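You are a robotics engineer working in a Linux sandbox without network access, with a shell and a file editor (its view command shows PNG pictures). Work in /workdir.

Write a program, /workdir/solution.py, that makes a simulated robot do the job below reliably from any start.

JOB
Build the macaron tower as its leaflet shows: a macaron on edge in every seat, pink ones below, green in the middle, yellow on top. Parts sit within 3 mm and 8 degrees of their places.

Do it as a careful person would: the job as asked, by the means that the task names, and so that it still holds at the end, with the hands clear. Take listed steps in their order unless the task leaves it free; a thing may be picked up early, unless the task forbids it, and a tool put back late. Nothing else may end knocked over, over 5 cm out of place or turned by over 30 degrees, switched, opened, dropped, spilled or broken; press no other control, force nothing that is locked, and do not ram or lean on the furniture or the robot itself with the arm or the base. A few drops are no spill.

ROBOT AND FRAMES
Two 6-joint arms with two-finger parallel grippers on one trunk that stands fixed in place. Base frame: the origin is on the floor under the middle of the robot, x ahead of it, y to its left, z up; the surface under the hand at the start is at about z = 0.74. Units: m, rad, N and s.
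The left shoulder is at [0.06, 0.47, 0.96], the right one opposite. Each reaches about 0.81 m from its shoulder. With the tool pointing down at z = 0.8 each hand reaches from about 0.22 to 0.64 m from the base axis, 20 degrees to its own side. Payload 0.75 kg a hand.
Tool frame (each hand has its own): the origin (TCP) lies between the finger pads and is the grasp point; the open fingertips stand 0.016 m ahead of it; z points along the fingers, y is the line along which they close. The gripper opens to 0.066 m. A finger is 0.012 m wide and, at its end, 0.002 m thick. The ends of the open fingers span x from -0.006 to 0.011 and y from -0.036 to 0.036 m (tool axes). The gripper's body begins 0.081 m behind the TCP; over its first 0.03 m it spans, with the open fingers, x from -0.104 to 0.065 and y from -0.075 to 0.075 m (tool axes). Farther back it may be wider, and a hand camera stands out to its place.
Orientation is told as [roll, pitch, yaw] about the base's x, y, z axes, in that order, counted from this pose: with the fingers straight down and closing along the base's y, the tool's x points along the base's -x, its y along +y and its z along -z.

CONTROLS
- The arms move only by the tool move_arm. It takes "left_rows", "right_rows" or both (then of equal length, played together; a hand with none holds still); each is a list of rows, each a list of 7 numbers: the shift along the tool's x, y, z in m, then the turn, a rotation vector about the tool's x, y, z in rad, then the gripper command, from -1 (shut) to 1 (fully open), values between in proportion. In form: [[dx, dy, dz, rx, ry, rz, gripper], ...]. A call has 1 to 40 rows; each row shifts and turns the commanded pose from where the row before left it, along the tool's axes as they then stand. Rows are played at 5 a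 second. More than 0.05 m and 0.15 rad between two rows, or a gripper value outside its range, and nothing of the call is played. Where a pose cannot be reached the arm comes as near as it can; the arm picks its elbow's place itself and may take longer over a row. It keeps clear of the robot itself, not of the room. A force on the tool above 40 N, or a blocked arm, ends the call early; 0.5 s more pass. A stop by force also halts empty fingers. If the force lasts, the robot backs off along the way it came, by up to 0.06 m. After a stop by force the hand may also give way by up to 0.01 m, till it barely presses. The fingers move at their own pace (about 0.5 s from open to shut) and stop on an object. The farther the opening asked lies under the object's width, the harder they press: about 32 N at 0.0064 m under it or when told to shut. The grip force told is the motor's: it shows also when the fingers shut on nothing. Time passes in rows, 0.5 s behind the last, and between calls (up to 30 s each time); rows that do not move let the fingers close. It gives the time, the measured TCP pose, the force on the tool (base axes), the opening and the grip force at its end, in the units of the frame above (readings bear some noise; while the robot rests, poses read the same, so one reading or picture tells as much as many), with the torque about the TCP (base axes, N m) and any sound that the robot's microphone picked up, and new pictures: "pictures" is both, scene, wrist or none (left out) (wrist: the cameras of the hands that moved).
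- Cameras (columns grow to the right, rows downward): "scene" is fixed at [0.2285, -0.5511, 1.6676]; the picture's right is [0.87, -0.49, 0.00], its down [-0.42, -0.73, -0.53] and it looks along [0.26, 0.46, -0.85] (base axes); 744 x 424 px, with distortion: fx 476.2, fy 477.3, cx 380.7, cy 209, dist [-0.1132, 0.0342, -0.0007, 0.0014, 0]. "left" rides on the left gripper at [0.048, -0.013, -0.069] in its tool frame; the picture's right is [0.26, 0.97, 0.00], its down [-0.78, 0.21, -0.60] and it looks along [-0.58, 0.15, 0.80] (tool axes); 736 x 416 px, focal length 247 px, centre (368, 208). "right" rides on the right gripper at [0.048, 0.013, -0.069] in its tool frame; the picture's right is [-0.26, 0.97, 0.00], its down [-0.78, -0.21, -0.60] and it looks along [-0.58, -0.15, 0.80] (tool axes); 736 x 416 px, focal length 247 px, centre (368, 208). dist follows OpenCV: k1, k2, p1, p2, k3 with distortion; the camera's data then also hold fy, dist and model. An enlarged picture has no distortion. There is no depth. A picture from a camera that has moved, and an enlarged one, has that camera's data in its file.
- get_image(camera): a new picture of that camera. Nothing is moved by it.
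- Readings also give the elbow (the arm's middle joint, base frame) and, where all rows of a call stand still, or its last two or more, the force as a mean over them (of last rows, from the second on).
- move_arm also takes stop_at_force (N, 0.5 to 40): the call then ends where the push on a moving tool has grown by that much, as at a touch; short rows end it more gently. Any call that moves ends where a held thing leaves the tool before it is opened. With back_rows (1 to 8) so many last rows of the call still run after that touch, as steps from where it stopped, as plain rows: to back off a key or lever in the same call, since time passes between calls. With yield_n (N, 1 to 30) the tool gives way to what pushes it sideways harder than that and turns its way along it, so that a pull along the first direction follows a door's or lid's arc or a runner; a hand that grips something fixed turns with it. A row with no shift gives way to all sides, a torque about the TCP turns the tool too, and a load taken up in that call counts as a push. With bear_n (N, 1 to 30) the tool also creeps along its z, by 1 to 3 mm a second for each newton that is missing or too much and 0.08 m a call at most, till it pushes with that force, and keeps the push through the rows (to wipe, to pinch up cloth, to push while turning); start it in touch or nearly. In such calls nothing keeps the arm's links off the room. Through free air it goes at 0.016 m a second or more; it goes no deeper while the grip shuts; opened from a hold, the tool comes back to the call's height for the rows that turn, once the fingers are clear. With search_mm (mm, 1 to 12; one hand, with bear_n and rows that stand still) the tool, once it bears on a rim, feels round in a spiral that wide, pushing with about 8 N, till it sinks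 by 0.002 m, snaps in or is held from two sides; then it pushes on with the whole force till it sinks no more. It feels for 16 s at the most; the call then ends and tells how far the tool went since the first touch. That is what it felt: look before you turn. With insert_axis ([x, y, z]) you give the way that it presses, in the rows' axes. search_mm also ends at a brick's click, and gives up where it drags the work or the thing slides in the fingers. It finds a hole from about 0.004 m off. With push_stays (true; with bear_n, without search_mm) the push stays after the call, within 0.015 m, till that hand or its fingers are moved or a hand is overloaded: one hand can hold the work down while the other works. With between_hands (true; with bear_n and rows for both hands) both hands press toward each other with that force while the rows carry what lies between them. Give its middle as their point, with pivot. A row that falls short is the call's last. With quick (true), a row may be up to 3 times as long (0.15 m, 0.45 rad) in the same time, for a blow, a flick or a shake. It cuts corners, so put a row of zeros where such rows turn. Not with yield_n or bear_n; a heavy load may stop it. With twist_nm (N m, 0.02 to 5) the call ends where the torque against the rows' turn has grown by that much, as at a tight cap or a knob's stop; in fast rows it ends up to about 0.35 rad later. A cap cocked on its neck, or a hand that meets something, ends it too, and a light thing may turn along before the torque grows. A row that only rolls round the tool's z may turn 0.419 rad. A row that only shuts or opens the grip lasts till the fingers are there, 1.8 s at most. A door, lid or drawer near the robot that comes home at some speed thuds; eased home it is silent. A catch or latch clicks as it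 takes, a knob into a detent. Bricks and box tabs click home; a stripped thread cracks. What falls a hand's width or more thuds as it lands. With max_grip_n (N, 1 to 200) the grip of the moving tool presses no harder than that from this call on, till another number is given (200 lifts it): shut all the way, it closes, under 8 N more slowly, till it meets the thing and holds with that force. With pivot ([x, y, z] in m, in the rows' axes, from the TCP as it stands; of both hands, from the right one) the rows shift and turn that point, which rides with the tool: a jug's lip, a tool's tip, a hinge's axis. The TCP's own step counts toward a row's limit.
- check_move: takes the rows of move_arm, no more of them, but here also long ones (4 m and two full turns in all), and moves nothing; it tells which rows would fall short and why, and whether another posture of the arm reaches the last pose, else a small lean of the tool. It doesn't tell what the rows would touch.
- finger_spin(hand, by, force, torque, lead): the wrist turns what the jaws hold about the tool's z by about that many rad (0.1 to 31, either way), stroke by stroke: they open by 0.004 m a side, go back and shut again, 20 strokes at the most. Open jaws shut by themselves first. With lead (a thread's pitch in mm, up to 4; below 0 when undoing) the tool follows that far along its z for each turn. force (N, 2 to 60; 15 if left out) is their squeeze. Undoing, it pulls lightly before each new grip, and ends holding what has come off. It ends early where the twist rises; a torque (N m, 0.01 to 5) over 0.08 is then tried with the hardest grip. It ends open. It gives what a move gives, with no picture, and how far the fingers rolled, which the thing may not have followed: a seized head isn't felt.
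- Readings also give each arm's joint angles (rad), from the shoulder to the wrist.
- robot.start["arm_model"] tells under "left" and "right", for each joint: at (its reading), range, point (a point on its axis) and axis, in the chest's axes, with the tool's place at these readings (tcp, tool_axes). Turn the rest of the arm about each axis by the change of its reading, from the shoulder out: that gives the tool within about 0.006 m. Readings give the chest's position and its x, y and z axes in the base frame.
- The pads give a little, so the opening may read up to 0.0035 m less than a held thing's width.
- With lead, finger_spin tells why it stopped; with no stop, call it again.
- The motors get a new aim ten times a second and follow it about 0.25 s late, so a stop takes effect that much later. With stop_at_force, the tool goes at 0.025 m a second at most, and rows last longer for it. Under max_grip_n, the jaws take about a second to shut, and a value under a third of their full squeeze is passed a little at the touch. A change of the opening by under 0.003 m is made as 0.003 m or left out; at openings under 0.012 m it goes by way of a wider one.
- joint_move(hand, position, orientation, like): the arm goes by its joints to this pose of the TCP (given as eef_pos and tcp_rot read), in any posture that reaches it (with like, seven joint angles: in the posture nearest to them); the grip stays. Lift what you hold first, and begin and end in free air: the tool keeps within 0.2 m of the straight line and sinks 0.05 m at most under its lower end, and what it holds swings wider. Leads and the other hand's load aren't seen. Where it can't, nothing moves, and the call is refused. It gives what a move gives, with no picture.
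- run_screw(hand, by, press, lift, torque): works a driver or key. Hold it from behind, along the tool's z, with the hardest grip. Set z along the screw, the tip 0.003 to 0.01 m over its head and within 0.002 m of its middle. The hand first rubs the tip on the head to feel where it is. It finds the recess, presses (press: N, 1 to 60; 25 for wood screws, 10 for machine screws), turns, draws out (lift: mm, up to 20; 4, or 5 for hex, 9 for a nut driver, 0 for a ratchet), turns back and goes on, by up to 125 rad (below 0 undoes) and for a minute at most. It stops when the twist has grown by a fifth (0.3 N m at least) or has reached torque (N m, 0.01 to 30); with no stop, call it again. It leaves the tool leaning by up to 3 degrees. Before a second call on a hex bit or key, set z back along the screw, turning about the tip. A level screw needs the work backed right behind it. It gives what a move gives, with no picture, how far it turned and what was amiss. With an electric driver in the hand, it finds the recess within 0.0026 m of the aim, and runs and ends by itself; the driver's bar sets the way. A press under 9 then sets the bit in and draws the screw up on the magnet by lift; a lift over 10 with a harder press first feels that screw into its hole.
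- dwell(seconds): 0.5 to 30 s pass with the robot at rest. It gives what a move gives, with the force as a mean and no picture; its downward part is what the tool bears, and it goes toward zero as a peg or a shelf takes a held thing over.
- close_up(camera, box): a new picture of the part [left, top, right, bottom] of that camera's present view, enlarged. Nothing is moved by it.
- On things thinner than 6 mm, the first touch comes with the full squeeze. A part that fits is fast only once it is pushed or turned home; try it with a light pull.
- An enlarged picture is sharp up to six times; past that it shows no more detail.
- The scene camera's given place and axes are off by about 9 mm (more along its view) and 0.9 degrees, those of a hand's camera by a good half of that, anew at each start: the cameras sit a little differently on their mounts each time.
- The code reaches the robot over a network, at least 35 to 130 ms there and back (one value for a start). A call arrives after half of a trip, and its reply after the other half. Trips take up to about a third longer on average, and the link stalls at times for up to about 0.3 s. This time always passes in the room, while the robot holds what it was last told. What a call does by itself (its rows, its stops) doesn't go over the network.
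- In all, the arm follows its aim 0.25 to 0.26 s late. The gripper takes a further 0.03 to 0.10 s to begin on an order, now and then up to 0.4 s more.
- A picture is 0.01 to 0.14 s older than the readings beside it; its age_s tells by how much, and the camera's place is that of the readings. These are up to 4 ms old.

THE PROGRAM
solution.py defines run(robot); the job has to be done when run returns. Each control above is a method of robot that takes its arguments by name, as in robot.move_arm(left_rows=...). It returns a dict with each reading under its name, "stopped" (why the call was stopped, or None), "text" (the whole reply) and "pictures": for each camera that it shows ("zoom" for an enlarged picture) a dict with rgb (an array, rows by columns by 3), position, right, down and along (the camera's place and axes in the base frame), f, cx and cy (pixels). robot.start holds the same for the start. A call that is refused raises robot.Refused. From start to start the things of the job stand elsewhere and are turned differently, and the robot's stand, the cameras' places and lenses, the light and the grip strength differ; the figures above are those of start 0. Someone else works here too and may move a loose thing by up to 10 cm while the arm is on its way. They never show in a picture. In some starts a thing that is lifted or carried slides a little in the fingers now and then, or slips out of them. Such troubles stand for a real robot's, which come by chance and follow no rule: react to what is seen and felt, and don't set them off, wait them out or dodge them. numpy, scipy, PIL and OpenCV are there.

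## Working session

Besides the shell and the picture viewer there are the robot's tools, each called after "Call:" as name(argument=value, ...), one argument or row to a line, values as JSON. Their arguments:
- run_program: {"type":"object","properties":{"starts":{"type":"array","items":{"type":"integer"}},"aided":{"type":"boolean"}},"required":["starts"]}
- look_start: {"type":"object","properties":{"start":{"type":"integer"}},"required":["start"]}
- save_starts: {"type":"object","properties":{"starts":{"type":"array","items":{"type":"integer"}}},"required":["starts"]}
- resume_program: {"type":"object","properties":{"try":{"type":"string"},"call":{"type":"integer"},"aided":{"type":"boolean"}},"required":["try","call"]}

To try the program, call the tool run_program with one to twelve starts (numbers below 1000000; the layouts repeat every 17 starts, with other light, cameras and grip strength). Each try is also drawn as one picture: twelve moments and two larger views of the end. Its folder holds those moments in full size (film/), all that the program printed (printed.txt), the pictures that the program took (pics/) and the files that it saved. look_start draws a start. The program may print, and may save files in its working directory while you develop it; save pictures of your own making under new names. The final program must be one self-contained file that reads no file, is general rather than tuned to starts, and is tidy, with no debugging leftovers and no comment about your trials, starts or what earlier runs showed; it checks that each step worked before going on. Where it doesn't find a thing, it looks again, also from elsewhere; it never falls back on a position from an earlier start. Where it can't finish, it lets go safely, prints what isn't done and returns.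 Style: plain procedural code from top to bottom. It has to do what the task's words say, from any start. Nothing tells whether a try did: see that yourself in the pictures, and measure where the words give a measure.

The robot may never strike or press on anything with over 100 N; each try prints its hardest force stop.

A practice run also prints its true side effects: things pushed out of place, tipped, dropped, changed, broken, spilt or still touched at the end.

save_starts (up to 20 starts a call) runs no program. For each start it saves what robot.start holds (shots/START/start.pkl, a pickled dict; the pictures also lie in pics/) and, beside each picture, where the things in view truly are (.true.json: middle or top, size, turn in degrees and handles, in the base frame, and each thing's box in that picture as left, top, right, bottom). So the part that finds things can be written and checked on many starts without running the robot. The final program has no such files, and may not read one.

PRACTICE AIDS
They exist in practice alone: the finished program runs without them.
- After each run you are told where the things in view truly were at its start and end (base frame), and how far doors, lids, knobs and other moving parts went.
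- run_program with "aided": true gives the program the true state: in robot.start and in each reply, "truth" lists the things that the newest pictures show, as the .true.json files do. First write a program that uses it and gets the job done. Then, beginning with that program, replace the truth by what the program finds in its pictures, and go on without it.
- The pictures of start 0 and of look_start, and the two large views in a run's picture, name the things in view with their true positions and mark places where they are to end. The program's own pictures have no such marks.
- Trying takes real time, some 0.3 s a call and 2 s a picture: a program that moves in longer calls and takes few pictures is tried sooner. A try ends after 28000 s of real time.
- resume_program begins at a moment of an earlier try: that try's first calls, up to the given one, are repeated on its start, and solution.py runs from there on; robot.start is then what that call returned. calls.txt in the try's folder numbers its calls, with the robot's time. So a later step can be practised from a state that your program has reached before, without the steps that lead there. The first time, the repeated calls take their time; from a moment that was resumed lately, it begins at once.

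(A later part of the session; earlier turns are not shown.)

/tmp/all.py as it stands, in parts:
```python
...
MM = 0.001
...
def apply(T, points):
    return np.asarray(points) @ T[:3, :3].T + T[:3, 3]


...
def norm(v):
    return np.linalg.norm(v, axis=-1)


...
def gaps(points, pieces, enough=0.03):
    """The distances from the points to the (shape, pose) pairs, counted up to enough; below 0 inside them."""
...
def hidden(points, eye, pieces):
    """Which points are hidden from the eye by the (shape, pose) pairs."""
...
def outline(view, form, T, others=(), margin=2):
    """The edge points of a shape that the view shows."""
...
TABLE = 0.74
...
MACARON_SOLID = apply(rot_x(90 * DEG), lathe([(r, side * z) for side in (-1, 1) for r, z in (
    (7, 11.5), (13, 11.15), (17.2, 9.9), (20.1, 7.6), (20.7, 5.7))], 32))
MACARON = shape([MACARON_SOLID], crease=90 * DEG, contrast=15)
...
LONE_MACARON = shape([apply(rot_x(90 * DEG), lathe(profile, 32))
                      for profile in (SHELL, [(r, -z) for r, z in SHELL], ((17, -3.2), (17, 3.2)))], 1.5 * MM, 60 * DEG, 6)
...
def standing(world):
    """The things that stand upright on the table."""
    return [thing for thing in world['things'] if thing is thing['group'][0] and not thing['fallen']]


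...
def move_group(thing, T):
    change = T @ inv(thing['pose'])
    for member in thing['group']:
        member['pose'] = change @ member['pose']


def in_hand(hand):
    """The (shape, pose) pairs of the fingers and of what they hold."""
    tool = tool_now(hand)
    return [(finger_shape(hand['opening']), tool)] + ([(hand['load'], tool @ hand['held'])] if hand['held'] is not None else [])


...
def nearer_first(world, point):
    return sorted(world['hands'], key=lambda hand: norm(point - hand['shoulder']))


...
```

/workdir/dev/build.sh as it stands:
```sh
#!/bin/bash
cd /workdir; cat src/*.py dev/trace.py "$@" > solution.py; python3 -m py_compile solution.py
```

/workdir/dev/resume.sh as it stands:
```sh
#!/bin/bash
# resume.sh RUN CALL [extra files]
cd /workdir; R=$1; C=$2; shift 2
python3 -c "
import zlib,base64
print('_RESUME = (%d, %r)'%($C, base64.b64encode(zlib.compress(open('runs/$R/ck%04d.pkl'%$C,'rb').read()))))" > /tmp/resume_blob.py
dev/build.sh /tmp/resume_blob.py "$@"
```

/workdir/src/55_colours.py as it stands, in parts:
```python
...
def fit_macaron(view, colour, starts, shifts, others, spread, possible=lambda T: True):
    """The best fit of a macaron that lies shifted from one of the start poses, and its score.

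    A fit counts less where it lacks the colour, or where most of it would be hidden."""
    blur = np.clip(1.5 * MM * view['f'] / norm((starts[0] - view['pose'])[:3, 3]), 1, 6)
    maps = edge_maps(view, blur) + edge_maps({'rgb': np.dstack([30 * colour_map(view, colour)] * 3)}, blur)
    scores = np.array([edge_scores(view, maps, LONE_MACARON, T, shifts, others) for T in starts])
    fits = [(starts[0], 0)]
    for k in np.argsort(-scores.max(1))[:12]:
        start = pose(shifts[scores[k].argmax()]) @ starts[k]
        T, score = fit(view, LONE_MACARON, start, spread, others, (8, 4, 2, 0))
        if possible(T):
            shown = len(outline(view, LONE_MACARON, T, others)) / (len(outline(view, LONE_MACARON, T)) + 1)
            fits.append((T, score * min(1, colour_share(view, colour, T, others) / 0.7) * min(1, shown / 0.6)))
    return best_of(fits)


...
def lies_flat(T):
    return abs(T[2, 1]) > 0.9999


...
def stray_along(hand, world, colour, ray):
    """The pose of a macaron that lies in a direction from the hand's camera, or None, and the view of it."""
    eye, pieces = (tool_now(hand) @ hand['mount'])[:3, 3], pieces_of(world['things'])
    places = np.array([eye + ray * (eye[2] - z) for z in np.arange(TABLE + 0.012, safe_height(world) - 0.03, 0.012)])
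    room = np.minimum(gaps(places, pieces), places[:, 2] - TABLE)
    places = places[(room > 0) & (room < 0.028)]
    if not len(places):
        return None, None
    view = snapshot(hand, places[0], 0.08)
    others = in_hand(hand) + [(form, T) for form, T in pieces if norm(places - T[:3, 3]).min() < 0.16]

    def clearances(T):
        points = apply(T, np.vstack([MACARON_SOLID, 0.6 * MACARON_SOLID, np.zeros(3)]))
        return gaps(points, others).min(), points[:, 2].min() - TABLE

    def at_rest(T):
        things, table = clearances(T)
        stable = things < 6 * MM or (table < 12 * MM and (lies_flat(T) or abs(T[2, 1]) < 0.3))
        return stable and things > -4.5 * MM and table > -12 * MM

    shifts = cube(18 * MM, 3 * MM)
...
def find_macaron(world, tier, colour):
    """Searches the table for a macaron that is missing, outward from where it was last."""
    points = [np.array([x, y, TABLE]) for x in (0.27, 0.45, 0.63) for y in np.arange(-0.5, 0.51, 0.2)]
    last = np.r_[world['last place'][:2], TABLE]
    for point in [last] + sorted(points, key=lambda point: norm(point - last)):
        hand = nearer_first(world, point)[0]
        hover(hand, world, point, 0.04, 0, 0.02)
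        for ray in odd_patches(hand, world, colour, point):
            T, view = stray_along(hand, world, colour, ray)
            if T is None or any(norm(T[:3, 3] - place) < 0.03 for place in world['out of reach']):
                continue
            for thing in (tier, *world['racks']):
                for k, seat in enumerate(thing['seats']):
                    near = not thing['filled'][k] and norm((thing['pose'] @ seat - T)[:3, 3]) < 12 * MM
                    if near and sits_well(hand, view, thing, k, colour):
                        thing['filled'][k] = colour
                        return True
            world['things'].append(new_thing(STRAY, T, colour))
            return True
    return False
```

```bash
cd /workdir; cat src/60_macarons.py src/70_tiers.py src/90_run.py
```

```text
# ---------------------------------------------------------------- moving macarons

SOFT_GRIP = 3.5
# A hold has the tool's pose in the macaron's frame, its width, and the openings on the way to it and on letting it go.
HOLDS = [{'tool': FINGERS_DOWN @ pose((-4 * MM, 0, -17.5 * MM)),
          'width': 23 * MM, 'before': 37 * MM, 'after': 29 * MM, 'penalty': 0}]
HOLDS += [{'tool': rot_x(tilt) @ rot_z(90 * DEG) @ FINGERS_DOWN @ pose((-4 * MM, 0, (3 * np.sin(tilt) ** 2 - 14) * MM)),
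           'width': 41 * MM, 'before': 51 * MM, 'after': 47 * MM, 'penalty': 0.5} for tilt in np.arange(-75, 91, 15) * DEG]
# The turns that leave a macaron as it is.
TURNS = [rot_z(flip) @ rot_y(spin) for flip in (0, np.pi) for spin in np.arange(0, 360, 10) * DEG]


def way_out(thing, index, T):
    """The direction in which the tool at the pose T leaves a seat."""
    up = UP if is_stray(thing) else (thing['pose'] @ thing['seats'][index])[:3, 2]
    up = up - T[:3, 1] * (up @ T[:3, 1])
    return up / norm(up)


def best_turn(hand, world, thing, index, tool, opening):
    """The turn of the macaron in a seat that suits the arm, its camera and the room that there is, and its cost."""
    seat = thing['seats'][index]
    obstacles = pieces_of(world['things'], (thing, index))
    crown = apply(thing['pose'] @ seat, [(x * MM, 0, 0) for x in (-10, 0, 10)]) + 15 * MM * UP

    def effort(_, T):
        near = pose(0.044 * way_out(thing, index, T)) @ T
        return max(strain(hand, T), strain(hand, near)) + 0.1 * strain(hand, far_from(world, near))

    options = [(turn, thing['pose'] @ seat @ turn @ tool) for turn in TURNS]
    option, cost = cheapest([(turn, T) for turn, T in options if T[2, 2] < -np.cos(56 * DEG)],
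                            lambda _, T: 0.5 * np.arccos(min(1, -T[2, 2])) ** 2 + T[2, 1] ** 2,
                            effort, lambda _, T: hidden(crown, (T @ hand['mount'])[:3, 3], obstacles).mean(),
                            lambda _, T: crowding(world, T, opening, obstacles))
    return (option[0], cost) if cost < TOO_HARD else (None, np.inf)


def free_spots(world, height, turns):
    """The roomiest places between the racks, with a macaron at that height over them and turned in those ways."""
    right, left = sorted(rack['pose'][1, 3] for rack in world['racks'])
    points = np.array([(x, y, TABLE + height) for x in np.arange(0.3, 0.61, 0.05) for y in np.linspace(right, left, 9)])
    room = gaps(points, pieces_of(world['things']), 0.09)
    return [new_thing(STRAY, pose(points[k]) @ turn)
            for k in np.argsort(0.05 * points[:, 0] - room)[:4] if room[k] > 0.04 for turn in turns]


def place_of(thing, index):
    return (thing['pose'] @ thing['seats'][index])[:3, 3]


def failures(world, place, hold):
    """A cost that grows each time that a hold comes to nothing at a place."""
    return 0.5 * sum(tried is hold and norm(where - place) < 0.025 for where, tried in world['failed'])


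def best_target(hand, world, tier, hold, detour):
    """The best (thing, index, penalty) for a macaron in that hold, and its cost.

    That is an empty seat on the hand's side that keeps the tier balanced, or another; or else a place from which
    it can be gripped anew."""
    arms = np.array([(tier['pose'] @ seat - tier['pose'])[:2, 3] for seat in tier['seats']])
    load = arms[[bool(colour) for colour in tier['filled']]].sum(0)
    empty = sorted((k for k, colour in enumerate(tier['filled']) if not colour),
                   key=lambda k: norm(load + arms[k]) - hand['sign'] * arms[k, 1])
    targets = [(tier, k, 0 if k == empty[0] else 0.5) for k in empty]
    for rack in world['racks']:
        taken = np.array([seat[:3, 3] for seat, colour in zip(SLOTS, rack['filled']) if colour]).reshape(-1, 3)
        targets += [(rack, k, detour + 0.2 * (norm(taken - seat[:3, 3]) < 0.05).sum())
                    for k, seat in enumerate(SLOTS) if not rack['filled'][k]]
    targets += [(spot, 0, detour + 0.6) for spot in free_spots(world, 22 * MM, [rot_z(k * 30 * DEG) for k in range(6)])]
    targets += [(spot, 0, 2 * detour + 2) for spot in free_spots(world, 14 * MM, [rot_x(90 * DEG)])]

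    def next_grip(thing, k, _):
        if thing is tier or lies_flat(thing['pose']):
            return 0
        return min(best_turn(other, world, thing, k, HOLDS[0]['tool'], HOLDS[0]['before'])[1] for other in world['hands'])

    return cheapest(targets, lambda thing, k, penalty: penalty + failures(world, place_of(thing, k), hold),
                    lambda thing, k, _: best_turn(hand, world, thing, k, hold['tool'], hold['after'])[1], next_grip)


def take(hand, world, thing, index, hold):
    """Lifts a macaron out of its seat; tells whether the fingers got there. One that is out of its seat counts as missing."""
    def in_its_seat(view):
        if not (is_stray(thing) or sits_well(hand, view, thing, index, thing['filled'][index], 2)):
            thing['filled'][index] = None
        return thing['filled'][index]

    grasp = thing['seats'][index] @ best_turn(hand, world, thing, index, hold['tool'], hold['before'])[0] @ hold['tool']
    up = way_out(thing, index, thing['pose'] @ grasp)
    set_grip(hand, hold['before'])
    if not home_in(hand, world, thing, lambda: thing['pose'] @ grasp, 0.022 * up, in_its_seat):
        return False
    hand['colour'], thing['filled'][index] = thing['filled'][index], None
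    grab(hand, MACARON, inv(hold['tool']), hold['width'], SOFT_GRIP)
    back_off(hand, up, (0.012, 0.03))
    return True


def put(hand, world, thing, index, hold):
    """Sets the held macaron into a seat, and notes it there if it sits well; tells whether it was let go."""
    turn = best_turn(hand, world, thing, index, hold['tool'], hold['after'])[0]
    place = thing['seats'][index] @ turn
    up = way_out(thing, index, thing['pose'] @ place @ hold['tool'])

    def goal():
        deeper = (inv(hold['tool']) - hand['held'])[2, 3]
        return pose(up * np.clip(deeper, 3 * MM, 6 * MM)) @ thing['pose'] @ place @ inv(hand['held'])

    if not home_in(hand, world, thing, goal, 0.021 * up):
        return False
    if is_stray(thing):
        touch_down(hand)
    let_go(hand, hold['after'])
    back_off(hand, up, (0.012, 0.035))
    if not is_stray(thing):
        thing['filled'][index] = hand['colour']
        view = measure(hand, snapshot(hand), thing)
        if not (view and sits_well(hand, view, thing, index, hand['colour'])):
            trace('BADLY SEATED', thing['name'], index)
            thing['filled'][index] = None
    return True


def move_macaron(world, tier, source, index, tries):
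    """Moves a macaron to the tier, or to where it can be gripped better; tells whether there is a way to try."""
    detour = (0.8 if is_stray(source) else 1.6) + 0.3 * tries
    place = place_of(source, index)
    nearer = nearer_first(world, place)[0]
    if is_stray(source) and not study(nearer, world, source):
        return True
    (hand, hold), cost = cheapest(
        [(hand, hold) for hand in world['hands'] for hold in HOLDS],
        lambda hand, hold: hold['penalty'] + 0.3 * (hand is not nearer) + failures(world, place, hold),
        lambda hand, hold: best_turn(hand, world, source, index, hold['tool'], hold['before'])[1],
        lambda hand, hold: best_target(hand, world, tier, hold, detour)[1])
    trace('plan', hand['side'], [h is hold for h in HOLDS].index(True), cost)
    if cost == np.inf:
        if is_stray(source):
            world['out of reach'].append(source['pose'][:3, 3])
            source['filled'][0] = None
        return is_stray(source)
    make_room(world, hand)
    arrived = take(hand, world, source, index, hold)
    if not holds(hand):
        trace('TAKE FAILED', arrived)
        world['failed'].append((place, hold))
    if not (arrived or is_stray(source) or find(hand, world, source)):
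        return False
    for _ in range(4):
        if not holds(hand):
            break
        (thing, k, _), cost = best_target(hand, world, tier, hold, detour)
        trace('target', thing['name'], k, cost, place_of(thing, k), lies_flat(thing['pose']))
        place = place_of(thing, k)
        if cost == np.inf or put(hand, world, thing, k, hold):
            break
        trace('PUT FAILED', hand['opening'], tool_now(hand))
        world['failed'].append((place, hold))
        if holds(hand) and not is_stray(thing):
            find(hand, world, thing)
    put_back(hand, world)
    world['last place'] = tool_now(hand)[:3, 3] + 0.03 * tool_now(hand)[:3, 2]
    return True


def recount(world, tier):
    """Looks at all seats of a filled tier, and notes those as empty that don't show their macaron."""
    hand, shares = nearer_first(world, tier['pose'][:3, 3])[0], [0] * len(tier['seats'])
    inspect(hand, world, tier, lambda view: count_seats(hand, view, tier, shares))
    tier['filled'] = [colour if share > 0.3 else None for colour, share in zip(tier['filled'], shares)]
    world['last place'] = tier['pose'][:3, 3]


def fill(world, tier, colour):
    """Fills the seats of a tier with the macarons of a colour; one that is missing is searched for and comes first."""
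    tries, counted = 0, False
    while tries < 12:
        world['things'] = [thing for thing in world['things'] if not is_stray(thing) or thing['filled'][0]]
        racks = sorted(world['racks'], key=lambda rack: -rack['filled'].count(colour))
        sources = [(thing, k) for thing in [*filter(is_stray, world['things']), *racks]
                   for k, held in enumerate(thing['filled']) if held == colour]
        empty = tier['filled'].count(None)
        trace('=====', colour, empty, len(sources), tries, world=world)
        if not empty and counted:
            return True
        if not empty:
            recount(world, tier)
            counted = True
        elif len(sources) < empty:
            trace('LOST', world['last place'], post=world)
            if not find_macaron(world, tier, colour):
                return False
        else:
            if not (keep_base_near(world) and move_macaron(world, tier, *sources[0], tries)):
                return False
            tries = 0 if tier['filled'].count(None) < empty else tries + 1
    return False


# ---------------------------------------------------------------- moving the base and the tiers

COLUMN_WIDTH, SEAT_LENGTH, WIDE_OPENING, FIRM_GRIP = 28 * MM, 40 * MM, 54 * MM, 25
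COLUMN_REACH = 0.73


def column_grasps(hand, thing):
    """The width of a thing's column, and (tool pose in the thing's frame, penalty) pairs for gripping it."""
    facing = azimuth_of(thing['pose'][:3, 3] - hand['shoulder']) - yaw_of(thing['pose'])
    return COLUMN_WIDTH, [(pose((0, 0, thing['column'] - 10 * MM)) @ rot_z(facing + swing) @ rot_y(-tilt) @ FINGERS_DOWN
                           @ pose((-4 * MM, 0, -2 * MM)), 0.3 * tilt ** 2 + 0.1 * swing ** 2)
                          for tilt in np.arange(0, 66, 5) * DEG for swing in np.arange(-60, 61, 15) * DEG]


def seat_grasps(tier):
    """The same for gripping an empty seat by its ends, from outside."""
    return SEAT_LENGTH, [(pose((*1.07 * seat[:2, 3], 13 * MM)) @ rot_z(azimuth_of(-seat[:2, 3]) + swing) @ rot_y(-tilt)
                          @ FINGERS_DOWN @ pose((-4 * MM, 0, -16 * MM)), 0.3 * tilt ** 2 + 8 * swing ** 2)
                         for seat in tier['seats'] for tilt in np.arange(0, 56, 5) * DEG for swing in (-0.2, 0, 0.2)]


def grip_firmly(hand, world, thing, width, grasps, ends):
    """Takes the grasp with which the arm best gets a thing to one of the end poses; gives that pose's number, or None."""
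    obstacles, others = pieces_of(world['things']), pieces_of(other for other in world['things'] if other is not thing)
    (grasp, _, number), cost = cheapest(
        [(grasp, penalty, k) for grasp, penalty in grasps for k in range(len(ends))], lambda grasp, penalty, k: penalty,
        lambda grasp, _, k: max(strain(hand, raised(T @ grasp, rise)) for T in (thing['pose'], ends[k]) for rise in (0, 0.04)),
        lambda grasp, _, k: crowding(world, thing['pose'] @ grasp, WIDE_OPENING, obstacles),
        lambda grasp, _, k: crowding(world, ends[k] @ grasp, WIDE_OPENING, others))
    trace('column', cost, grasp)
    set_grip(hand, WIDE_OPENING)
    if cost > TOO_HARD or not home_in(hand, world, thing, lambda: thing['pose'] @ grasp, -0.028 * (thing['pose'] @ grasp)[:3, 2]):
        return None
    if grab(hand, thing['shape'], inv(tool_now(hand)) @ thing['pose'], width, FIRM_GRIP):
        return number
    leave(hand)
    return None


def leave(hand):
    """Stops pushing, opens the fingers and draws them back."""
    glide(hand, tool_now(hand), learn=False)
    let_go(hand, WIDE_OPENING)
    back_off(hand, -tool_now(hand)[:3, 2], (0.02, 0.06))


def slide(hand, world, thing, width, grasps, way):
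    """Slides a thing over the table by the shift that way() gives."""
    if grip_firmly(hand, world, thing, width, grasps, [pose(way()) @ thing['pose']]) is None:
        return
    start, shift = tool_now(hand), way()
    path = [joints_to(hand, pose(t * shift) @ start) for t in np.linspace(0, 1, int(norm(shift) / 0.04) + 2)[1:]]
    follow(hand, path, 0.03, learn=False)
    trace('slid', shift, (tool_now(hand) - start)[:3, 3], hand['reply']['stopped'], hand['reply'][hand['side'] + '_force'])
    move_group(thing, pose((tool_now(hand) - start)[:3, 3] * [1, 1, 0]) @ thing['pose'])
    leave(hand)


def building_place(world):
    """The place nearest to both shoulders to which the base can slide without touching anything."""
    base = world['base']
    start = base['pose'][:3, 3]
    around = np.vstack([apply(thing['pose'], thing['shape']['edges'][:, :3] if thing['shape']['hulls'] else MACARON_SOLID)[:, :2]
                        for thing in world['things'] if thing is not base])
    least = min(base['radius'] + 0.02, norm(around - start[:2]).min() - 2 * MM)

    def free(place):
        return all(norm(around - (start + t * (place - start))[:2]).min() > least for t in np.linspace(0, 1, 20))

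    places = [start] + [np.array([x, y, TABLE]) for x in np.arange(0.33, 0.7, 0.01) for y in np.arange(-0.2, 0.2, 0.01)]
    places.sort(key=lambda place: max(norm(place - hand['shoulder']) for hand in world['hands']))
    return next(place for place in places if free(place))


def keep_base_near(world):
    """Slides the base, which is too heavy to lift, to where both hands reach all its seats; tells whether it is seen."""
    base = world['base']
    if len(base['group']) > 1 or norm(base['pose'][:3, 3] - world['site']) < 0.045:
        return True
    hand = nearer_first(world, base['pose'][:3, 3])[0]
    for attempt in range(4):
        if not find(hand, world, base):
            return False
        if attempt == 3 or norm(building_place(world) - base['pose'][:3, 3]) < 0.04:
            break
        slide(hand, world, base, *column_grasps(hand, base), lambda: building_place(world) - base['pose'][:3, 3])
    world['site'] = base['pose'][:3, 3].copy()
    return True


def watch(eye, hand, below, tier, expected):
    """Measures from the other hand how a tier stands over the one below; gives its pose, or None."""
    carrier = (hand_shape(hand['opening']), tool_now(hand))
    view = snapshot(eye, raised(below['pose'], 0.03)[:3, 3], 0.11)
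    view = measure(eye, view, below, [carrier, (tier['shape'], expected)], wider=False)
    if not view:
        return None
    others = [carrier, *in_hand(eye)]
    T, score = locate(view, tier['shape'], expected, 0.021, np.array([-6, 0, 6]) * DEG, others, (-0.009, -0.003, 0.003, 0.009))
    trace('watch', inv(expected) @ T, score, view=view, form=tier['shape'], at=T, others=others)
    return T if score > SEEN else None


def lower_onto_peg(hand, eye, tier, below, key):
    """Lines the carried tier up over the peg and lowers it; tells whether it is home."""
    def offset():
        T = watch(eye, hand, below, tier, tool_now(hand) @ hand['held']) if holds(hand) else None
        if T is not None:
            hand['held'] = inv(tool_now(hand)) @ T
            trace('off', inv(below['pose'] @ key) @ T)
            return inv(below['pose'] @ key) @ T

    for _ in range(12):
        off = offset()
        if off is None:
            return False
        end = below['pose'] @ key @ inv(hand['held'])
        if not line_up(hand, raised(end, 0.016), end, 0.7 * MM):
            return False
        if norm(off[:3, 3] - 0.016 * UP) > 4 * MM or norm(turn_of(off)) > 2 * DEG:
            continue
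        for heights, engaged in (((0.012, 0.006), 9.5 * MM), ((-0.002,), 5 * MM)):
            off = offset() if all(glide(hand, raised(end, height), learn=height > 0.01) for height in heights) else None
            if off is None:
                return False
            if off[2, 3] > engaged or norm(off[:2, 3]) > 3 * MM:
                break
        else:
            return True
        glide(hand, raised(end, 0.02))
    return False


def carry_tier(hand, eye, world, tier, below, key, swing):
    """Carries the gripped tier onto the peg, while the other hand's camera watches; tells whether it is home."""
    point = below['pose'][:3, 3]
    back_off(hand, UP, (0.015, 0.04))
    travel(eye, viewpoint(eye, point, point[2] + 0.17, swing, 0.25), safe_height(world))
    set_grip(eye, FULL_OPENING)
    return (holds(hand) and measure(eye, snapshot(eye, point + 0.03 * UP, 0.16), below, reach=0.13)
            and travel(hand, raised(below['pose'] @ key, 0.035) @ inv(hand['held']), safe_height(world) + 0.02, 0.15)
            and lower_onto_peg(hand, eye, tier, below, key))


def stack(world, tier, below):
    """Sets a tier onto the peg of the one below; if its column is too far off, it is first pulled nearer by a seat."""
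    keys = [pose((0, 0, below['column'])) @ rot_z(k * 120 * DEG) for k in range(3)]
    if not keep_base_near(world):
        return False
    for attempt, swing in enumerate((0, 0, 0, 0.35, -0.35, 0.2, -0.2)):
        hand, eye = nearer_first(world, tier['pose'][:3, 3])
        if not ((tier['fallen'] or find(hand, world, below, lambda view: read_key(hand, below)))
                and find(hand, world, tier, lambda view: tier['name'] == TOP['name'] or read_key(hand, tier))):
            return False
        away = (tier['pose'][:3, 3] - hand['shoulder']) * [1, 1, 0]
        if norm(away) > COLUMN_REACH and attempt < 3:
            slide(hand, world, tier, *seat_grasps(tier), lambda: -0.045 * away / norm(away))
            continue
        number = grip_firmly(hand, world, tier, *column_grasps(hand, tier), [below['pose'] @ key for key in keys])
        if number is None:
            continue
        if not carry_tier(hand, eye, world, tier, below, keys[number], swing):
            trace('TIER FAILED', hand['opening'], tool_now(hand), post=world)
            put_back(hand, world)
            continue
        leave(hand)
        rest(hand, safe_height(world) + 0.07)
        T = watch(eye, hand, below, tier, below['pose'] @ keys[number])
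        tier.update(pose=below['pose'] @ keys[number] if T is None else T, fallen=True)
        off = inv(below['pose'] @ keys[number]) @ tier['pose']
        trace('off', off)
        if T is not None and norm(off[:3, 3]) < 2.5 * MM and norm(turn_of(off)) < 4 * DEG:
            tier.update(pose=below['pose'] @ keys[number], fallen=False, group=below['group'])
            below['group'].append(tier)
            return True
    return False


# ---------------------------------------------------------------- the job

def new_world(robot):
    """The hands and the things, each with the part of the table on which it is searched for."""
    things = []
    for kind, x, y, reach in ((RACK, 0.5, 0.28, 0.28), (RACK, 0.5, -0.28, 0.28), (BASE, 0.55, 0, 0.28),
                              (MIDDLE, 0.6, 0, 0.49), (TOP, 0.6, 0, 0.49)):
        things.append(new_thing(kind, pose((x, y, TABLE)), 'unknown' if kind is RACK else None))
        things[-1]['region'] = np.array([x, y, TABLE]), reach
    return {'robot': robot, 'hands': [new_hand(robot, side) for side in ('left', 'right')], 'things': things,
            'racks': things[:2], 'base': things[2], 'middle': things[3], 'top': things[4], 'site': np.zeros(3),
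            'out of reach': [], 'failed': []}


def ready_hand(hand, world):
    """Calibrates a hand's camera, if need be again before another background."""
    robot, side = hand['robot'], hand['side']
    for inward in np.array([10, 40, -10, 65]) * DEG:
        if calibrate(hand, robot.get_image(camera=side)['pictures'][side]):
            return True
        rest(hand, 1.0, inward)
    return False


def find_parts(world):
    found = all(spot(world, thing) for thing in world['things'])
    world['right rack'] = world['racks'][1]['pose'][1, 3]
    return found


def sort_colours(world):
    """Tells the macarons' colours apart; the pink ones of each rack set the balance of its camera."""
    tints = [[None] * len(SLOTS) for _ in world['racks']]
    for hand, rack, noted in zip(world['hands'], world['racks'], tints):
        if not find(hand, world, rack, lambda view: read_tints(hand, view, rack, noted)):
            return False
    cast, coolness = np.moveaxis(tints, 2, 0)
    pink = cast < np.median(cast)
    coolness = coolness - (coolness * pink).sum(1, keepdims=True) / pink.sum(1, keepdims=True).clip(1)
    yellow = ~pink & (coolness <= np.sort(coolness[~pink])[len(TOP['seats']) - 1])
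    trace('shades', cast, coolness)
    for rack, colours in zip(world['racks'], np.where(pink, 'pink', np.where(yellow, 'yellow', 'green'))):
        rack['filled'] = colours.tolist()
    return True


def build(world):
    """Takes the leaflet's steps in their order; gives the names of those that aren't done."""
    steps = [('calibrating the cameras', lambda: all(ready_hand(hand, world) for hand in world['hands'])),
             ('finding the parts', lambda: find_parts(world)),
             ('sorting the macarons', lambda: sort_colours(world)),
             ('the base', lambda: keep_base_near(world)),
             ('the pink macarons', lambda: fill(world, world['base'], 'pink')),
             ('the middle tier', lambda: stack(world, world['middle'], world['base'])),
             ('the green macarons', lambda: fill(world, world['middle'], 'green')),
             ('the top tier', lambda: stack(world, world['top'], world['middle'])),
             ('the yellow macarons', lambda: fill(world, world['top'], 'yellow'))]
    for number, (name, step) in enumerate(steps):
        if number < world.get('step', 0): continue  # trace
        world['step'] = number  # trace
        trace('#####', name, world=world)
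        try:
            done = step()
        except world['robot'].Refused as refusal:
            print('A call was refused:', refusal)
            done = False
        if not done:
            return [name for name, _ in steps[number:]]
    return []


def finish(world, left_over):
    for hand in world['hands']:
        put_back(hand, world)
        rest(hand, safe_height(world))
    trace('END', post=world)
    print('Not done: ' + ', '.join(left_over) + '.' if left_over else 'The tower is built.')


def run(robot):
    world = new_world(robot)
    finish(world, build(world))
```

```bash
cd /workdir; python3 - <<'EOF'
import re
p='src/55_colours.py'
s=open(p).read()
s=s.replace("""            shown = len(outline(view, LONE_MACARON, T, others)) / (len(outline(view, LONE_MACARON, T)) + 1)
""","""            shown = len(outline(view, LONE_MACARON, T, others)) / (len(outline(view, LONE_MACARON, T, margin=-np.inf)) + 1)
""")
s=s.replace("""    A fit counts less where it lacks the colour, or where most of it would be hidden.\"\"\"""","""    A fit counts less where it lacks the colour, or where most of it would be hidden or outside the picture.\"\"\"""")
s=s.replace("""    def clearances(T):
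        points = apply(T, np.vstack([MACARON_SOLID, 0.6 * MACARON_SOLID, np.zeros(3)]))
        return gaps(points, others).min(), points[:, 2].min() - TABLE

    def at_rest(T):
        things, table = clearances(T)
        stable = things < 6 * MM or (table < 12 * MM and (lies_flat(T) or abs(T[2, 1]) < 0.3))
        return stable and things > -4.5 * MM and table > -12 * MM
""","""    fixed = [(form, T) for form, T in others if form['hulls'] is not MACARON['hulls']]

    def clearances(T, pieces=others):
        points = apply(T, np.vstack([MACARON_SOLID, 0.6 * MACARON_SOLID, np.zeros(3)]))
        return gaps(points, pieces).min(), points[:, 2].min() - TABLE

    def at_rest(T):
        \"\"\"It has to lie on something, and may only have pushed other macarons aside.\"\"\"
        things, table = clearances(T)
        stable = things < 6 * MM or (table < 12 * MM and (lies_flat(T) or abs(T[2, 1]) < 0.3))
        return stable and things > -9 * MM and clearances(T, fixed)[0] > -4.5 * MM and table > -12 * MM
""")
s=s.replace("""    others = in_hand(hand) + [(form, T) for form, T in pieces if norm(places - T[:3, 3]).min() < 0.16]

    fixed""","""    others = in_hand(hand) + [(form, T) for form, T in pieces if norm(places - T[:3, 3]).min() < 0.16]
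    fixed""")
s=s.replace("""    last = np.r_[world['last place'][:2], TABLE]
    for point in [last] + sorted(points, key=lambda point: norm(point - last)):
        hand = nearer_first(world, point)[0]
""","""    last, known = np.r_[world['last place'][:2], TABLE], [(thing, thing['pose']) for thing in standing(world)]
    for point in [last] + sorted(points, key=lambda point: norm(point - last)):
        for thing, T in known:
            move_group(thing, T)
        hand = nearer_first(world, point)[0]
""")
open(p,'w').write(s)
EOF
diff -r bak/src_037 src; ls runs/038_start19 | head -20; grep -n "LOST" runs/038_start19/log.txt | head; cat dev/trace.py; cat dev/stress2.py
```

```text
diff -r bak/src_037/55_colours.py src/55_colours.py
57c57
<     A fit counts less where it lacks the colour, or where most of it would be hidden."""
---
>     A fit counts less where it lacks the colour, or where most of it would be hidden or outside the picture."""
66c66
<             shown = len(outline(view, LONE_MACARON, T, others)) / (len(outline(view, LONE_MACARON, T)) + 1)
---
>             shown = len(outline(view, LONE_MACARON, T, others)) / (len(outline(view, LONE_MACARON, T, margin=-np.inf)) + 1)
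189a190
>     fixed = [(form, T) for form, T in others if form['hulls'] is not MACARON['hulls']]
191c192
<     def clearances(T):
---
>     def clearances(T, pieces=others):
193c194
<         return gaps(points, others).min(), points[:, 2].min() - TABLE
---
>         return gaps(points, pieces).min(), points[:, 2].min() - TABLE
195a197
>         """It has to lie on something, and may only have pushed other macarons aside."""
198c200
<         return stable and things > -4.5 * MM and table > -12 * MM
---
>         return stable and things > -9 * MM and clearances(T, fixed)[0] > -4.5 * MM and table > -12 * MM
215c217
<     last = np.r_[world['last place'][:2], TABLE]
---
>     last, known = np.r_[world['last place'][:2], TABLE], [(thing, thing['pose']) for thing in standing(world)]
216a219,220
>         for thing, T in known:
>             move_group(thing, T)
calls.txt
ck0000.pkl
ck0002.pkl
ck0018.pkl
ck0024.pkl
ck0026.pkl
ck0057.pkl
ck0098.pkl
ck0118.pkl
ck0198.pkl
film
film.png
log.txt
pics
printed.txt
solution.py
v001.pkl
v002.pkl
v003.pkl
v004.pkl
85: 118  216s LOST [ 0.426 -0.278  0.831] 


# ---- development only
import pickle, time, os, zlib, base64
np.set_printoptions(precision=3, suppress=True, linewidth=200)
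_T = {'n': 0, 'calls': 0, 'clock': 0, 'truth': None, 't0': time.time()}
_RESUME = None
import builtins
def print(*a, flush=False):
    line = ' '.join(map(str, a))
    with open('log.txt', 'a') as f: f.write(line + '\n')
    if any(k in line for k in ('Not done', 'built', 'real ')): builtins.print(line[:330], flush=True)
def _fmt(x):
    if isinstance(x, np.ndarray) and x.shape == (4, 4):
        return '[%s | %s]' % (' '.join('%.1f' % v for v in x[:3, 3] * 1e3), ' '.join('%.1f' % v for v in turn_of(x) / DEG))
    if isinstance(x, (float, np.floating)): return '%.4g' % x
    return str(x).replace('\n', '')
class _Pk(pickle.Pickler):
    def persistent_id(s, o):
        if isinstance(o, _Spy): return 'robot'
        for k in ('BASE', 'MIDDLE', 'TOP', 'RACK'):
            for f in ('shape', 'seats'):
                if o is globals()[k][f]: return k + ' ' + f
        if isinstance(o, np.ndarray) and o.ndim == 3 and o.dtype == np.uint8: return 'img %d %d' % o.shape[:2]
def trace(*a, view=None, form=None, at=None, others=(), world=None, post=None):
    tag = ''
    if post is not None: world = post
    if world is not None:
        with open('ck%04d.pkl' % _T['calls'], 'wb') as f: _Pk(f).dump(world)
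    if view is not None:
        _T['n'] += 1; tag = 'v%03d' % _T['n']
        at = a[2] if at is None else at
        with open(tag + '.pkl', 'wb') as f:
            small = lambda F: {'hulls': [(p.astype(np.float32), m, r) for p, m, r in F['hulls']], 'edges': F['edges'].astype(np.float32)}
            f.write(zlib.compress(pickle.dumps(dict(jpg=cv2.imencode('.png', view['rgb'])[1], view={k: view[k] for k in ('pose', 'f', 'centre')}, form=small(form), at=at, others=[(small(blank(F)), T) for F, T in others], what=str(a[:2]), truth=_T['truth'])), 1))
    print('%4d %4.0fs' % (_T['calls'], _T['clock']), *map(_fmt, a), tag, flush=True)
    if post is not None and _T['truth'] and _POST: _post(post)
_POST = True
def _post(world):
    """True state: every macaron against the nearest true seat."""
    seen = {}; robot = world['robot'].r
    for cam in ('scene', 'left', 'right'):
        _T['calls'] += 1
        for t in robot.get_image(camera=cam).get('truth') or []: seen[(t['name'], tuple(t['centre']))] = t
    seats = []
    for t in seen.values():
        K = {'tower base': BASE, 'middle tier': MIDDLE, 'top tier': TOP}.get(t['name'])
        if K:
            print('   true', t['name'], t['centre'], t['yaw'], t['tilt'])
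            seats += [(K['name'], pose((*t['centre'][:2], t['foot_top_z'][0])) @ rot_z(t['yaw'] * DEG) @ S) for S in K['seats']]
        if t['name'] == 'macaron rack': seats += [('rack', pose((*t['centre'][:2], TABLE)) @ rot_z((t['yaw'] + 90) * DEG) @ S) for S in SLOTS]
    seats += [('rack', r['pose'] @ S) for r in world['racks'] for S in SLOTS]
    out = []
    for t in seen.values():
        if t['name'] == 'macaron' and seats:
            d, n = min((norm(S[:3, 3] - t['centre']) * 1e3, n) for n, S in seats)
            out.append('%s %.1f/%d' % (n[0], d, min(t['tilt'], 180 - t['tilt'])) if d < 3 or (n == 'rack' and d < 22 and abs(t['centre'][2] - 0.768) < 0.002) else '?? %s %s tilt %s' % (t['centre'], t['yaw'], t['tilt']))
    print('   TRUE macarons', len(out), sorted(o for o in out if o[0] != 'r'), flush=True)
def _moved(truth):
    for t in truth:
        if t['name'] == 'macaron': continue
        key = t['name'] + (' L' if t['name'] == 'macaron rack' and t['centre'][1] > 0 else '')
        old = _T.setdefault('things', {}).get(key); _T['things'][key] = t
        if old and 'centre' in t and (norm(np.subtract(old['centre'][:2], t['centre'][:2])) > 0.004 or t.get('tilt') != old.get('tilt') and abs(t.get('tilt', 0) - old.get('tilt', 0)) > 5):
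            print('%4d      MOVED' % _T['calls'], key, old['centre'], old.get('yaw'), '->', t['centre'], t.get('yaw'), t.get('tilt'), flush=True)
class _Spy:
    def __init__(s, r): s.r = r; s.start = r.start; s.Refused = r.Refused
    def __getattr__(s, n):
        def f(**k):
            _T['calls'] += 1
            r = getattr(s.r, n)(**k); _T['clock'] = r.get('clock', _T['clock'])
            if r.get('truth'): _T['truth'] = r['truth']; _moved(r['truth'])
            extra = [l for l in r['text'].split('\n') if l and not l.startswith(('stops so far', 'clock', 'left_', 'right_', 'chest', 'left joints', 'right joints'))]
            if n in ('move_arm', 'joint_move') and (extra or r['stopped']): trace('!!!', r['stopped'], extra)
            return r
        return f
_run = run
def run(robot):
    spy = _Spy(robot)
    if _RESUME:
        import io
        class U(pickle.Unpickler):
            def persistent_load(s, p):
                p = p.split()
                return spy if p[0] == 'robot' else np.zeros((int(p[1]), int(p[2]), 3), np.uint8) if p[0] == 'img' else globals()[p[0]][p[1]]
        _T['calls'] = _RESUME[0]
        globals().get('_experiment', lambda w: finish(w, build(w)))(_fix(U(io.BytesIO(zlib.decompress(base64.b64decode(_RESUME[1])))).load()))
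    else: _run(spy)
    print('real %.0f s, cpu %.0f s' % (time.time() - _T['t0'], time.process_time()))
def _fix(w):
    """Brings a world from an older checkpoint up to date."""
    w.setdefault('out of reach', [])
    w.setdefault('right rack', w['racks'][1]['pose'][1, 3])
    w['failed'] = []
    return w
# ---- development only: lets macarons go just over the rack to try out the recovery
_DROP = {'p': 0.17, 'dice': None}
_take = take
def take(hand, world, thing, index, hold):
    if _DROP['dice'] is None: _DROP['dice'] = np.random.default_rng(int(abs(hand['given'].sum() + hand['mount'].sum()) * 1e7) + _T['calls'])
    done, d = _take(hand, world, thing, index, hold), _DROP['dice']
    if done and hand['held'] is not None and not is_stray(thing) and d.random() < _DROP['p']:
        glide(hand, pose(d.uniform([-0.012, -0.014, 0], [0.012, 0.014, 0.06])) @ tool_now(hand) @ pose(turn=d.normal(size=3) * 0.15), 0.1)
        grip = hand['grip']
        hand['grip'] = float(np.clip(2 * (hand['opening'] + 0.008) / FULL_OPENING - 1, -1, 1)); play(hand, [hand['command']] * 3)
        trace('DROP', tool_now(hand)[:3, 3])
        glide(hand, raised(tool_now(hand), 0.03), 0.1)
        hand['grip'] = grip; play(hand, [hand['command']] * 3); hand['held'] = None
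    return done
```

```bash
cd /workdir; rm -f runs/038_start{31,34,37}/v*.pkl; du -sh runs; du -sh runs/* | sort -h | tail -8; dev/resume.sh 038_start19 118; head -c 600 runs/038_start19/calls.txt
```

```text
3.3G	runs
106M	runs/037_start22
108M	runs/038_start30
110M	runs/036_start22
111M	runs/036_start23
118M	runs/038_start36
137M	runs/038_start29
147M	runs/036_start18
301M	runs/038_start31
1 0.1 s get_image
2 0.9 s get_image
3 2.6 s move_arm
4 3.5 s joint_move
5 7.3 s move_arm
6 8.3 s move_arm
7 9.2 s joint_move
8 13.0 s move_arm
9 13.1 s get_image
10 21.3 s close_up
11 21.9 s get_image
12 27.9 s close_up
13 28.6 s get_image
14 32.4 s close_up
15 33.8 s get_image
16 39.7 s close_up
17 40.5 s get_image
18 45.9 s close_up
19 49.9 s move_arm
20 53.4 s move_arm
21 53.6 s get_image
22 58.6 s move_arm
23 61.6 s move_arm
24 61.8 s get_image
25 67.2 s move_arm
26 67.4 s get_image
27 78.5 s move_arm
28 80.0 s move_arm
29 83.5 s move_arm
30 83.6 s get_image
31 86.0 s move_arm
32 86.1 s ge
```

Call:
resume_program(
  try="038_start19",
  call=118,
  aided=true,
)

```text
start 19: the program ran to its end; ended at 1346 s after 699 calls; force stops 0; side effects: none; picture: runs/039_start19/film.png
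truly, at the start (base frame, m): tower base middle [0.364, -0.013, 0.78], turned -103.0 degrees; middle tier middle [0.694, 0.295, 0.774], turned 144.0 degrees; top tier middle [0.637, -0.168, 0.779], turned -116.0 degrees; macaron middle [0.383, 0.292, 0.768], turned -178.0 degrees; macaron middle [0.386, 0.188, 0.768], turned -179.0 degrees; macaron middle [0.43, 0.242, 0.768], turned -178.0 degrees; macaron middle [0.475, 0.295, 0.768], turned -178.0 degrees; macaron middle [0.476, 0.243, 0.768], turned -178.0 degrees; macaron middle [0.413, -0.266, 0.768], turned 168.0 degrees; macaron middle [0.469, -0.225, 0.768], turned 168.0 degrees; macaron middle [0.448, -0.327, 0.768], turned 168.0 degrees; macaron middle [0.493, -0.336, 0.768], turned 168.0 degrees; macaron middle [0.384, 0.24, 0.768], turned -178.0 degrees; macaron middle [0.432, 0.19, 0.768], turned -178.0 degrees; macaron middle [0.478, 0.191, 0.768], turned -178.0 degrees; macaron middle [0.424, -0.215, 0.768], turned 168.0 degrees
truly, at the end (base frame, m): tower base middle [0.364, -0.013, 0.78], turned -103.0 degrees; middle tier middle [0.365, -0.013, 0.842], turned 137.0 degrees; top tier middle [0.365, -0.013, 0.903], turned -103.0 degrees; macaron middle [0.318, 0.049, 0.779], turned 112.0 degrees; macaron middle [0.368, 0.065, 0.778], turned 83.0 degrees; macaron middle [0.417, 0.044, 0.778], turned 47.0 degrees; macaron middle [0.442, -0.003, 0.779], turned -58.0 degrees; macaron middle [0.288, 0.004, 0.779], turned -178.0 degrees; macaron middle [0.388, -0.087, 0.779], turned -42.0 degrees; macaron middle [0.43, -0.055, 0.778], turned -33.0 degrees; macaron middle [0.334, -0.084, 0.778], turned -113.0 degrees; macaron middle [0.295, -0.048, 0.779], turned -164.0 degrees; macaron middle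 [0.377, 0.039, 0.835], turned 41.0 degrees; macaron middle [0.353, -0.065, 0.835], turned -121.0 degrees; macaron middle [0.404, -0.049, 0.835], turned -33.0 degrees; macaron middle [0.314, -0.029, 0.834], turned -161.0 degrees
The tower is built.
real 1361 s, cpu 253 s
```

View /workdir/runs/039_start19/film.png

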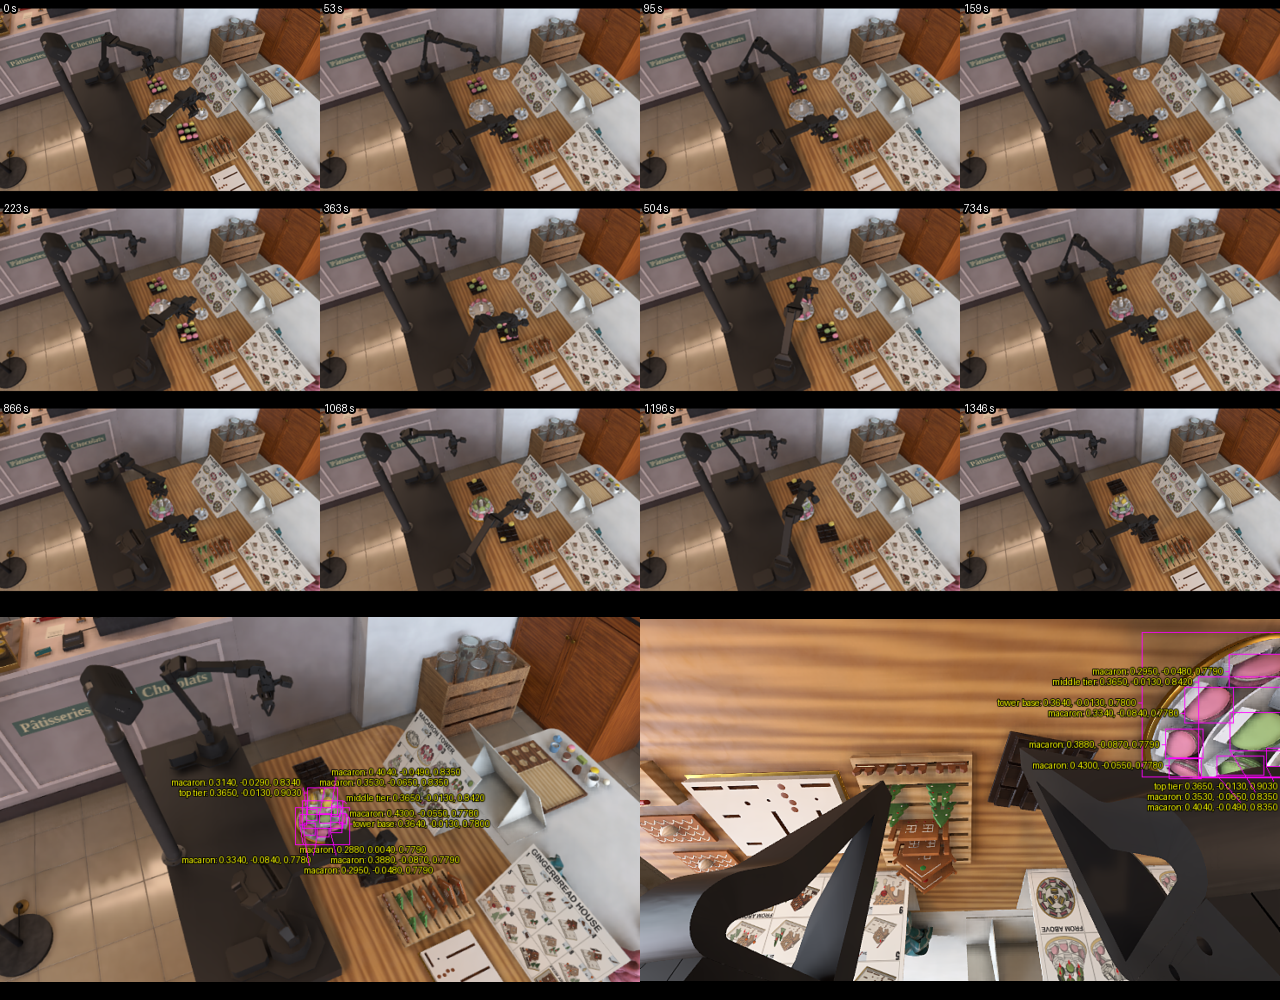

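```bash
cd /workdir; head -60 runs/039_start19/log.txt | cut -c1-200; tail -8 runs/039_start19/log.txt | cut -c1-300
```

```text
 118    0s ##### the pink macarons 
 118    0s ===== pink 7 6 0 
 118    0s LOST [ 0.426 -0.278  0.831] 
 121  221s look base [19.9 7.9 -4.2 | 0.5 -2.0 -3.4] 0.6809 v001
 121  221s look top tier [-23.0 6.9 2.8 | -0.3 0.2 -3.2] 0.7666 v002
 121  221s look rack [3.3 -2.1 -2.2 | 0.3 0.1 -0.6] 0.7193 v003
 121  221s patches v004
 122  221s STRAY? [ 0.417 -0.299  0.773] [0.237 0.782 0.577] [-0.007  0.013] 0.7508 0.38 v005
 122  221s ===== pink 7 7 0 
 124  228s look rack [-0.7 -2.2 5.7 | 1.4 -1.6 0.4] 0.5558 v006
 125  228s stray [1.0 -0.7 -1.2 | -0.7 -2.4 0.2] 0.7406 v007
 125  228s plan right 4 1.741 
 128  247s look rack [12.6 3.1 0.5 | -1.4 -2.5 -0.3] 0.6418 v008
 129  247s stray [-0.1 -0.1 -1.5 | -1.0 0.0 -1.0] 0.7498 v009
 129  247s miss [7.9 9.0 -83.4 | -1.9 -2.6 -1.4] 
 132  250s stray [-0.6 0.5 -0.9 | 0.9 0.0 0.5] 0.7396 v010
 132  250s miss [-1.1 -0.1 -7.1 | -0.6 0.8 0.2] 
 136  256s lined [-0.4 -0.0 0.9 | 0.1 0.2 -0.0] 
 138  256s stray [0.6 -0.2 -0.4 | 0.2 0.0 0.1] 0.7654 v011
 138  256s miss [-0.4 0.5 0.4 | 0.1 0.4 0.0] 
 140  260s end [0.5 -0.4 1.4 | -0.3 -0.1 -0.1] 
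 141  262s grip 0.041 
 143  264s target base 7 0.6038 [ 0.399 -0.085  0.779] False 
 145  271s look base [-9.9 -3.3 -1.3 | -0.0 -0.5 -0.0] 0.6788 v012
 145  271s held [-0.0 1.0 3.4 | -2.1 -0.0 0.9] [0.005 0.    0.01 ] 0.698 v013
 145  271s miss [2.2 10.1 -82.3 | 1.2 2.3 -0.7] 
 147  274s look base [-1.9 -0.6 0.9 | 0.4 0.2 0.2] 0.6774 v014
 147  274s held [-0.0 -0.0 -0.2 | 0.0 0.0 0.0] [0.005 0.    0.01 ] 0.6921 v015
 147  274s miss [1.7 3.9 -5.8 | 0.0 -0.2 0.1] 
 149  277s lined [0.3 -0.0 -0.3 | -0.2 -0.1 -0.0] 
 150  277s look base [-0.0 -0.3 -0.2 | -0.0 -0.1 0.0] 0.6883 v016
 150  277s held [-0.0 0.0 0.0 | 0.0 0.0 -0.2] [0.005 0.    0.01 ] 0.6686 v017
 150  277s miss [0.4 0.2 -0.3 | -0.2 -0.0 0.2] 
 152  280s end [0.9 -0.4 0.5 | -0.1 0.1 0.1] 
 156  284s look base [-0.1 0.2 0.4 | 0.3 0.2 0.0] 0.6755 v018
 156  284s seated base 7 [-0.3 0.0 0.8 | 3.4 0.0 0.7] 0.4 1 0.7484 v019
 156  284s ===== pink 6 6 0 
 156  284s plan left 0 0.8631 
 160  297s look rack [1.0 9.6 0.8 | 3.5 0.2 0.5] 0.8226 v020
 160  297s miss [5.1 -0.9 -82.0 | 3.4 0.3 1.3] 
 162  300s look rack [0.1 -0.1 0.7 | -0.5 0.1 -0.3] 0.7564 v021
 162  300s miss [-3.5 2.0 -2.9 | -0.6 0.2 -0.8] 
 168  306s lined [1.1 1.4 2.3 | -0.1 0.2 -0.1] 
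 169  306s look rack [0.5 -0.4 0.1 | -0.2 -0.2 -0.1] 0.7445 v022
 169  306s miss [1.5 1.6 2.4 | -0.3 0.4 -0.3] 
 171  309s lined [0.5 0.0 0.4 | -0.1 -0.0 -0.2] 
 172  309s look rack [-0.7 0.4 -0.2 | -0.0 0.2 0.0] 0.7775 v023
 172  309s miss [-0.1 -0.4 0.2 | -0.2 -0.2 -0.1] 
 174  312s end [0.1 0.5 -0.3 | -0.0 0.1 -0.0] 
 175  314s grip 0.0228 
 177  316s target base 1 0.5341 [0.424 0.046 0.779] False 
 179  320s look base [1.1 7.0 -2.6 | 3.3 -0.3 3.8] 0.684 v024
 179  320s held [1.3 -0.0 1.1 | -1.8 -0.0 -0.9] [ 0.003 -0.     0.016] 0.7248 v025
 179  320s miss [-1.1 0.7 -75.2 | 5.1 -1.4 4.4] 
 181  323s look base [1.1 -0.1 1.4 | -0.2 -0.4 -0.2] 0.6845 v026
 181  323s held [-0.2 -0.1 0.2 | -0.0 -0.0 0.1] [ 0.003 -0.     0.016] 0.7437 v027
 181  323s miss [-0.4 2.8 1.0 | -0.3 0.7 -0.1] 
 187  330s lined [1.4 -0.4 3.2 | -0.1 0.6 0.0] 
 188  330s look base [-0.6 0.0 -0.2 | 0.1 0.2 -0.0] 0.701 v028
 188  330s held [0.1 -0.1 -0.1 | -0.1 0.0 -0.1] [ 0.003 -0.     0.016] 0.7514 v029
 813 1337s ===== yellow 0 0 0 
 814 1346s END 
   true tower base [0.364, -0.013, 0.78] -103.0 0
   true middle tier [0.365, -0.013, 0.842] 137.0 0
   true top tier [0.365, -0.013, 0.903] -103.0 0
   TRUE macarons 15 ['b 0.6/80', 'b 0.7/80', 'b 0.9/80', 'b 0.9/80', 'b 1.0/80', 'b 1.2/80', 'b 1.4/80', 'b 1.5/80', 'b 1.5/80', 'm 1.2/80', 'm 1.2/80', 'm 1.2/80', 'm 1.2/80', 'm 1.5/80', 'm 1.5/80']
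The tower is built.
real 1361 s, cpu 253 s
```

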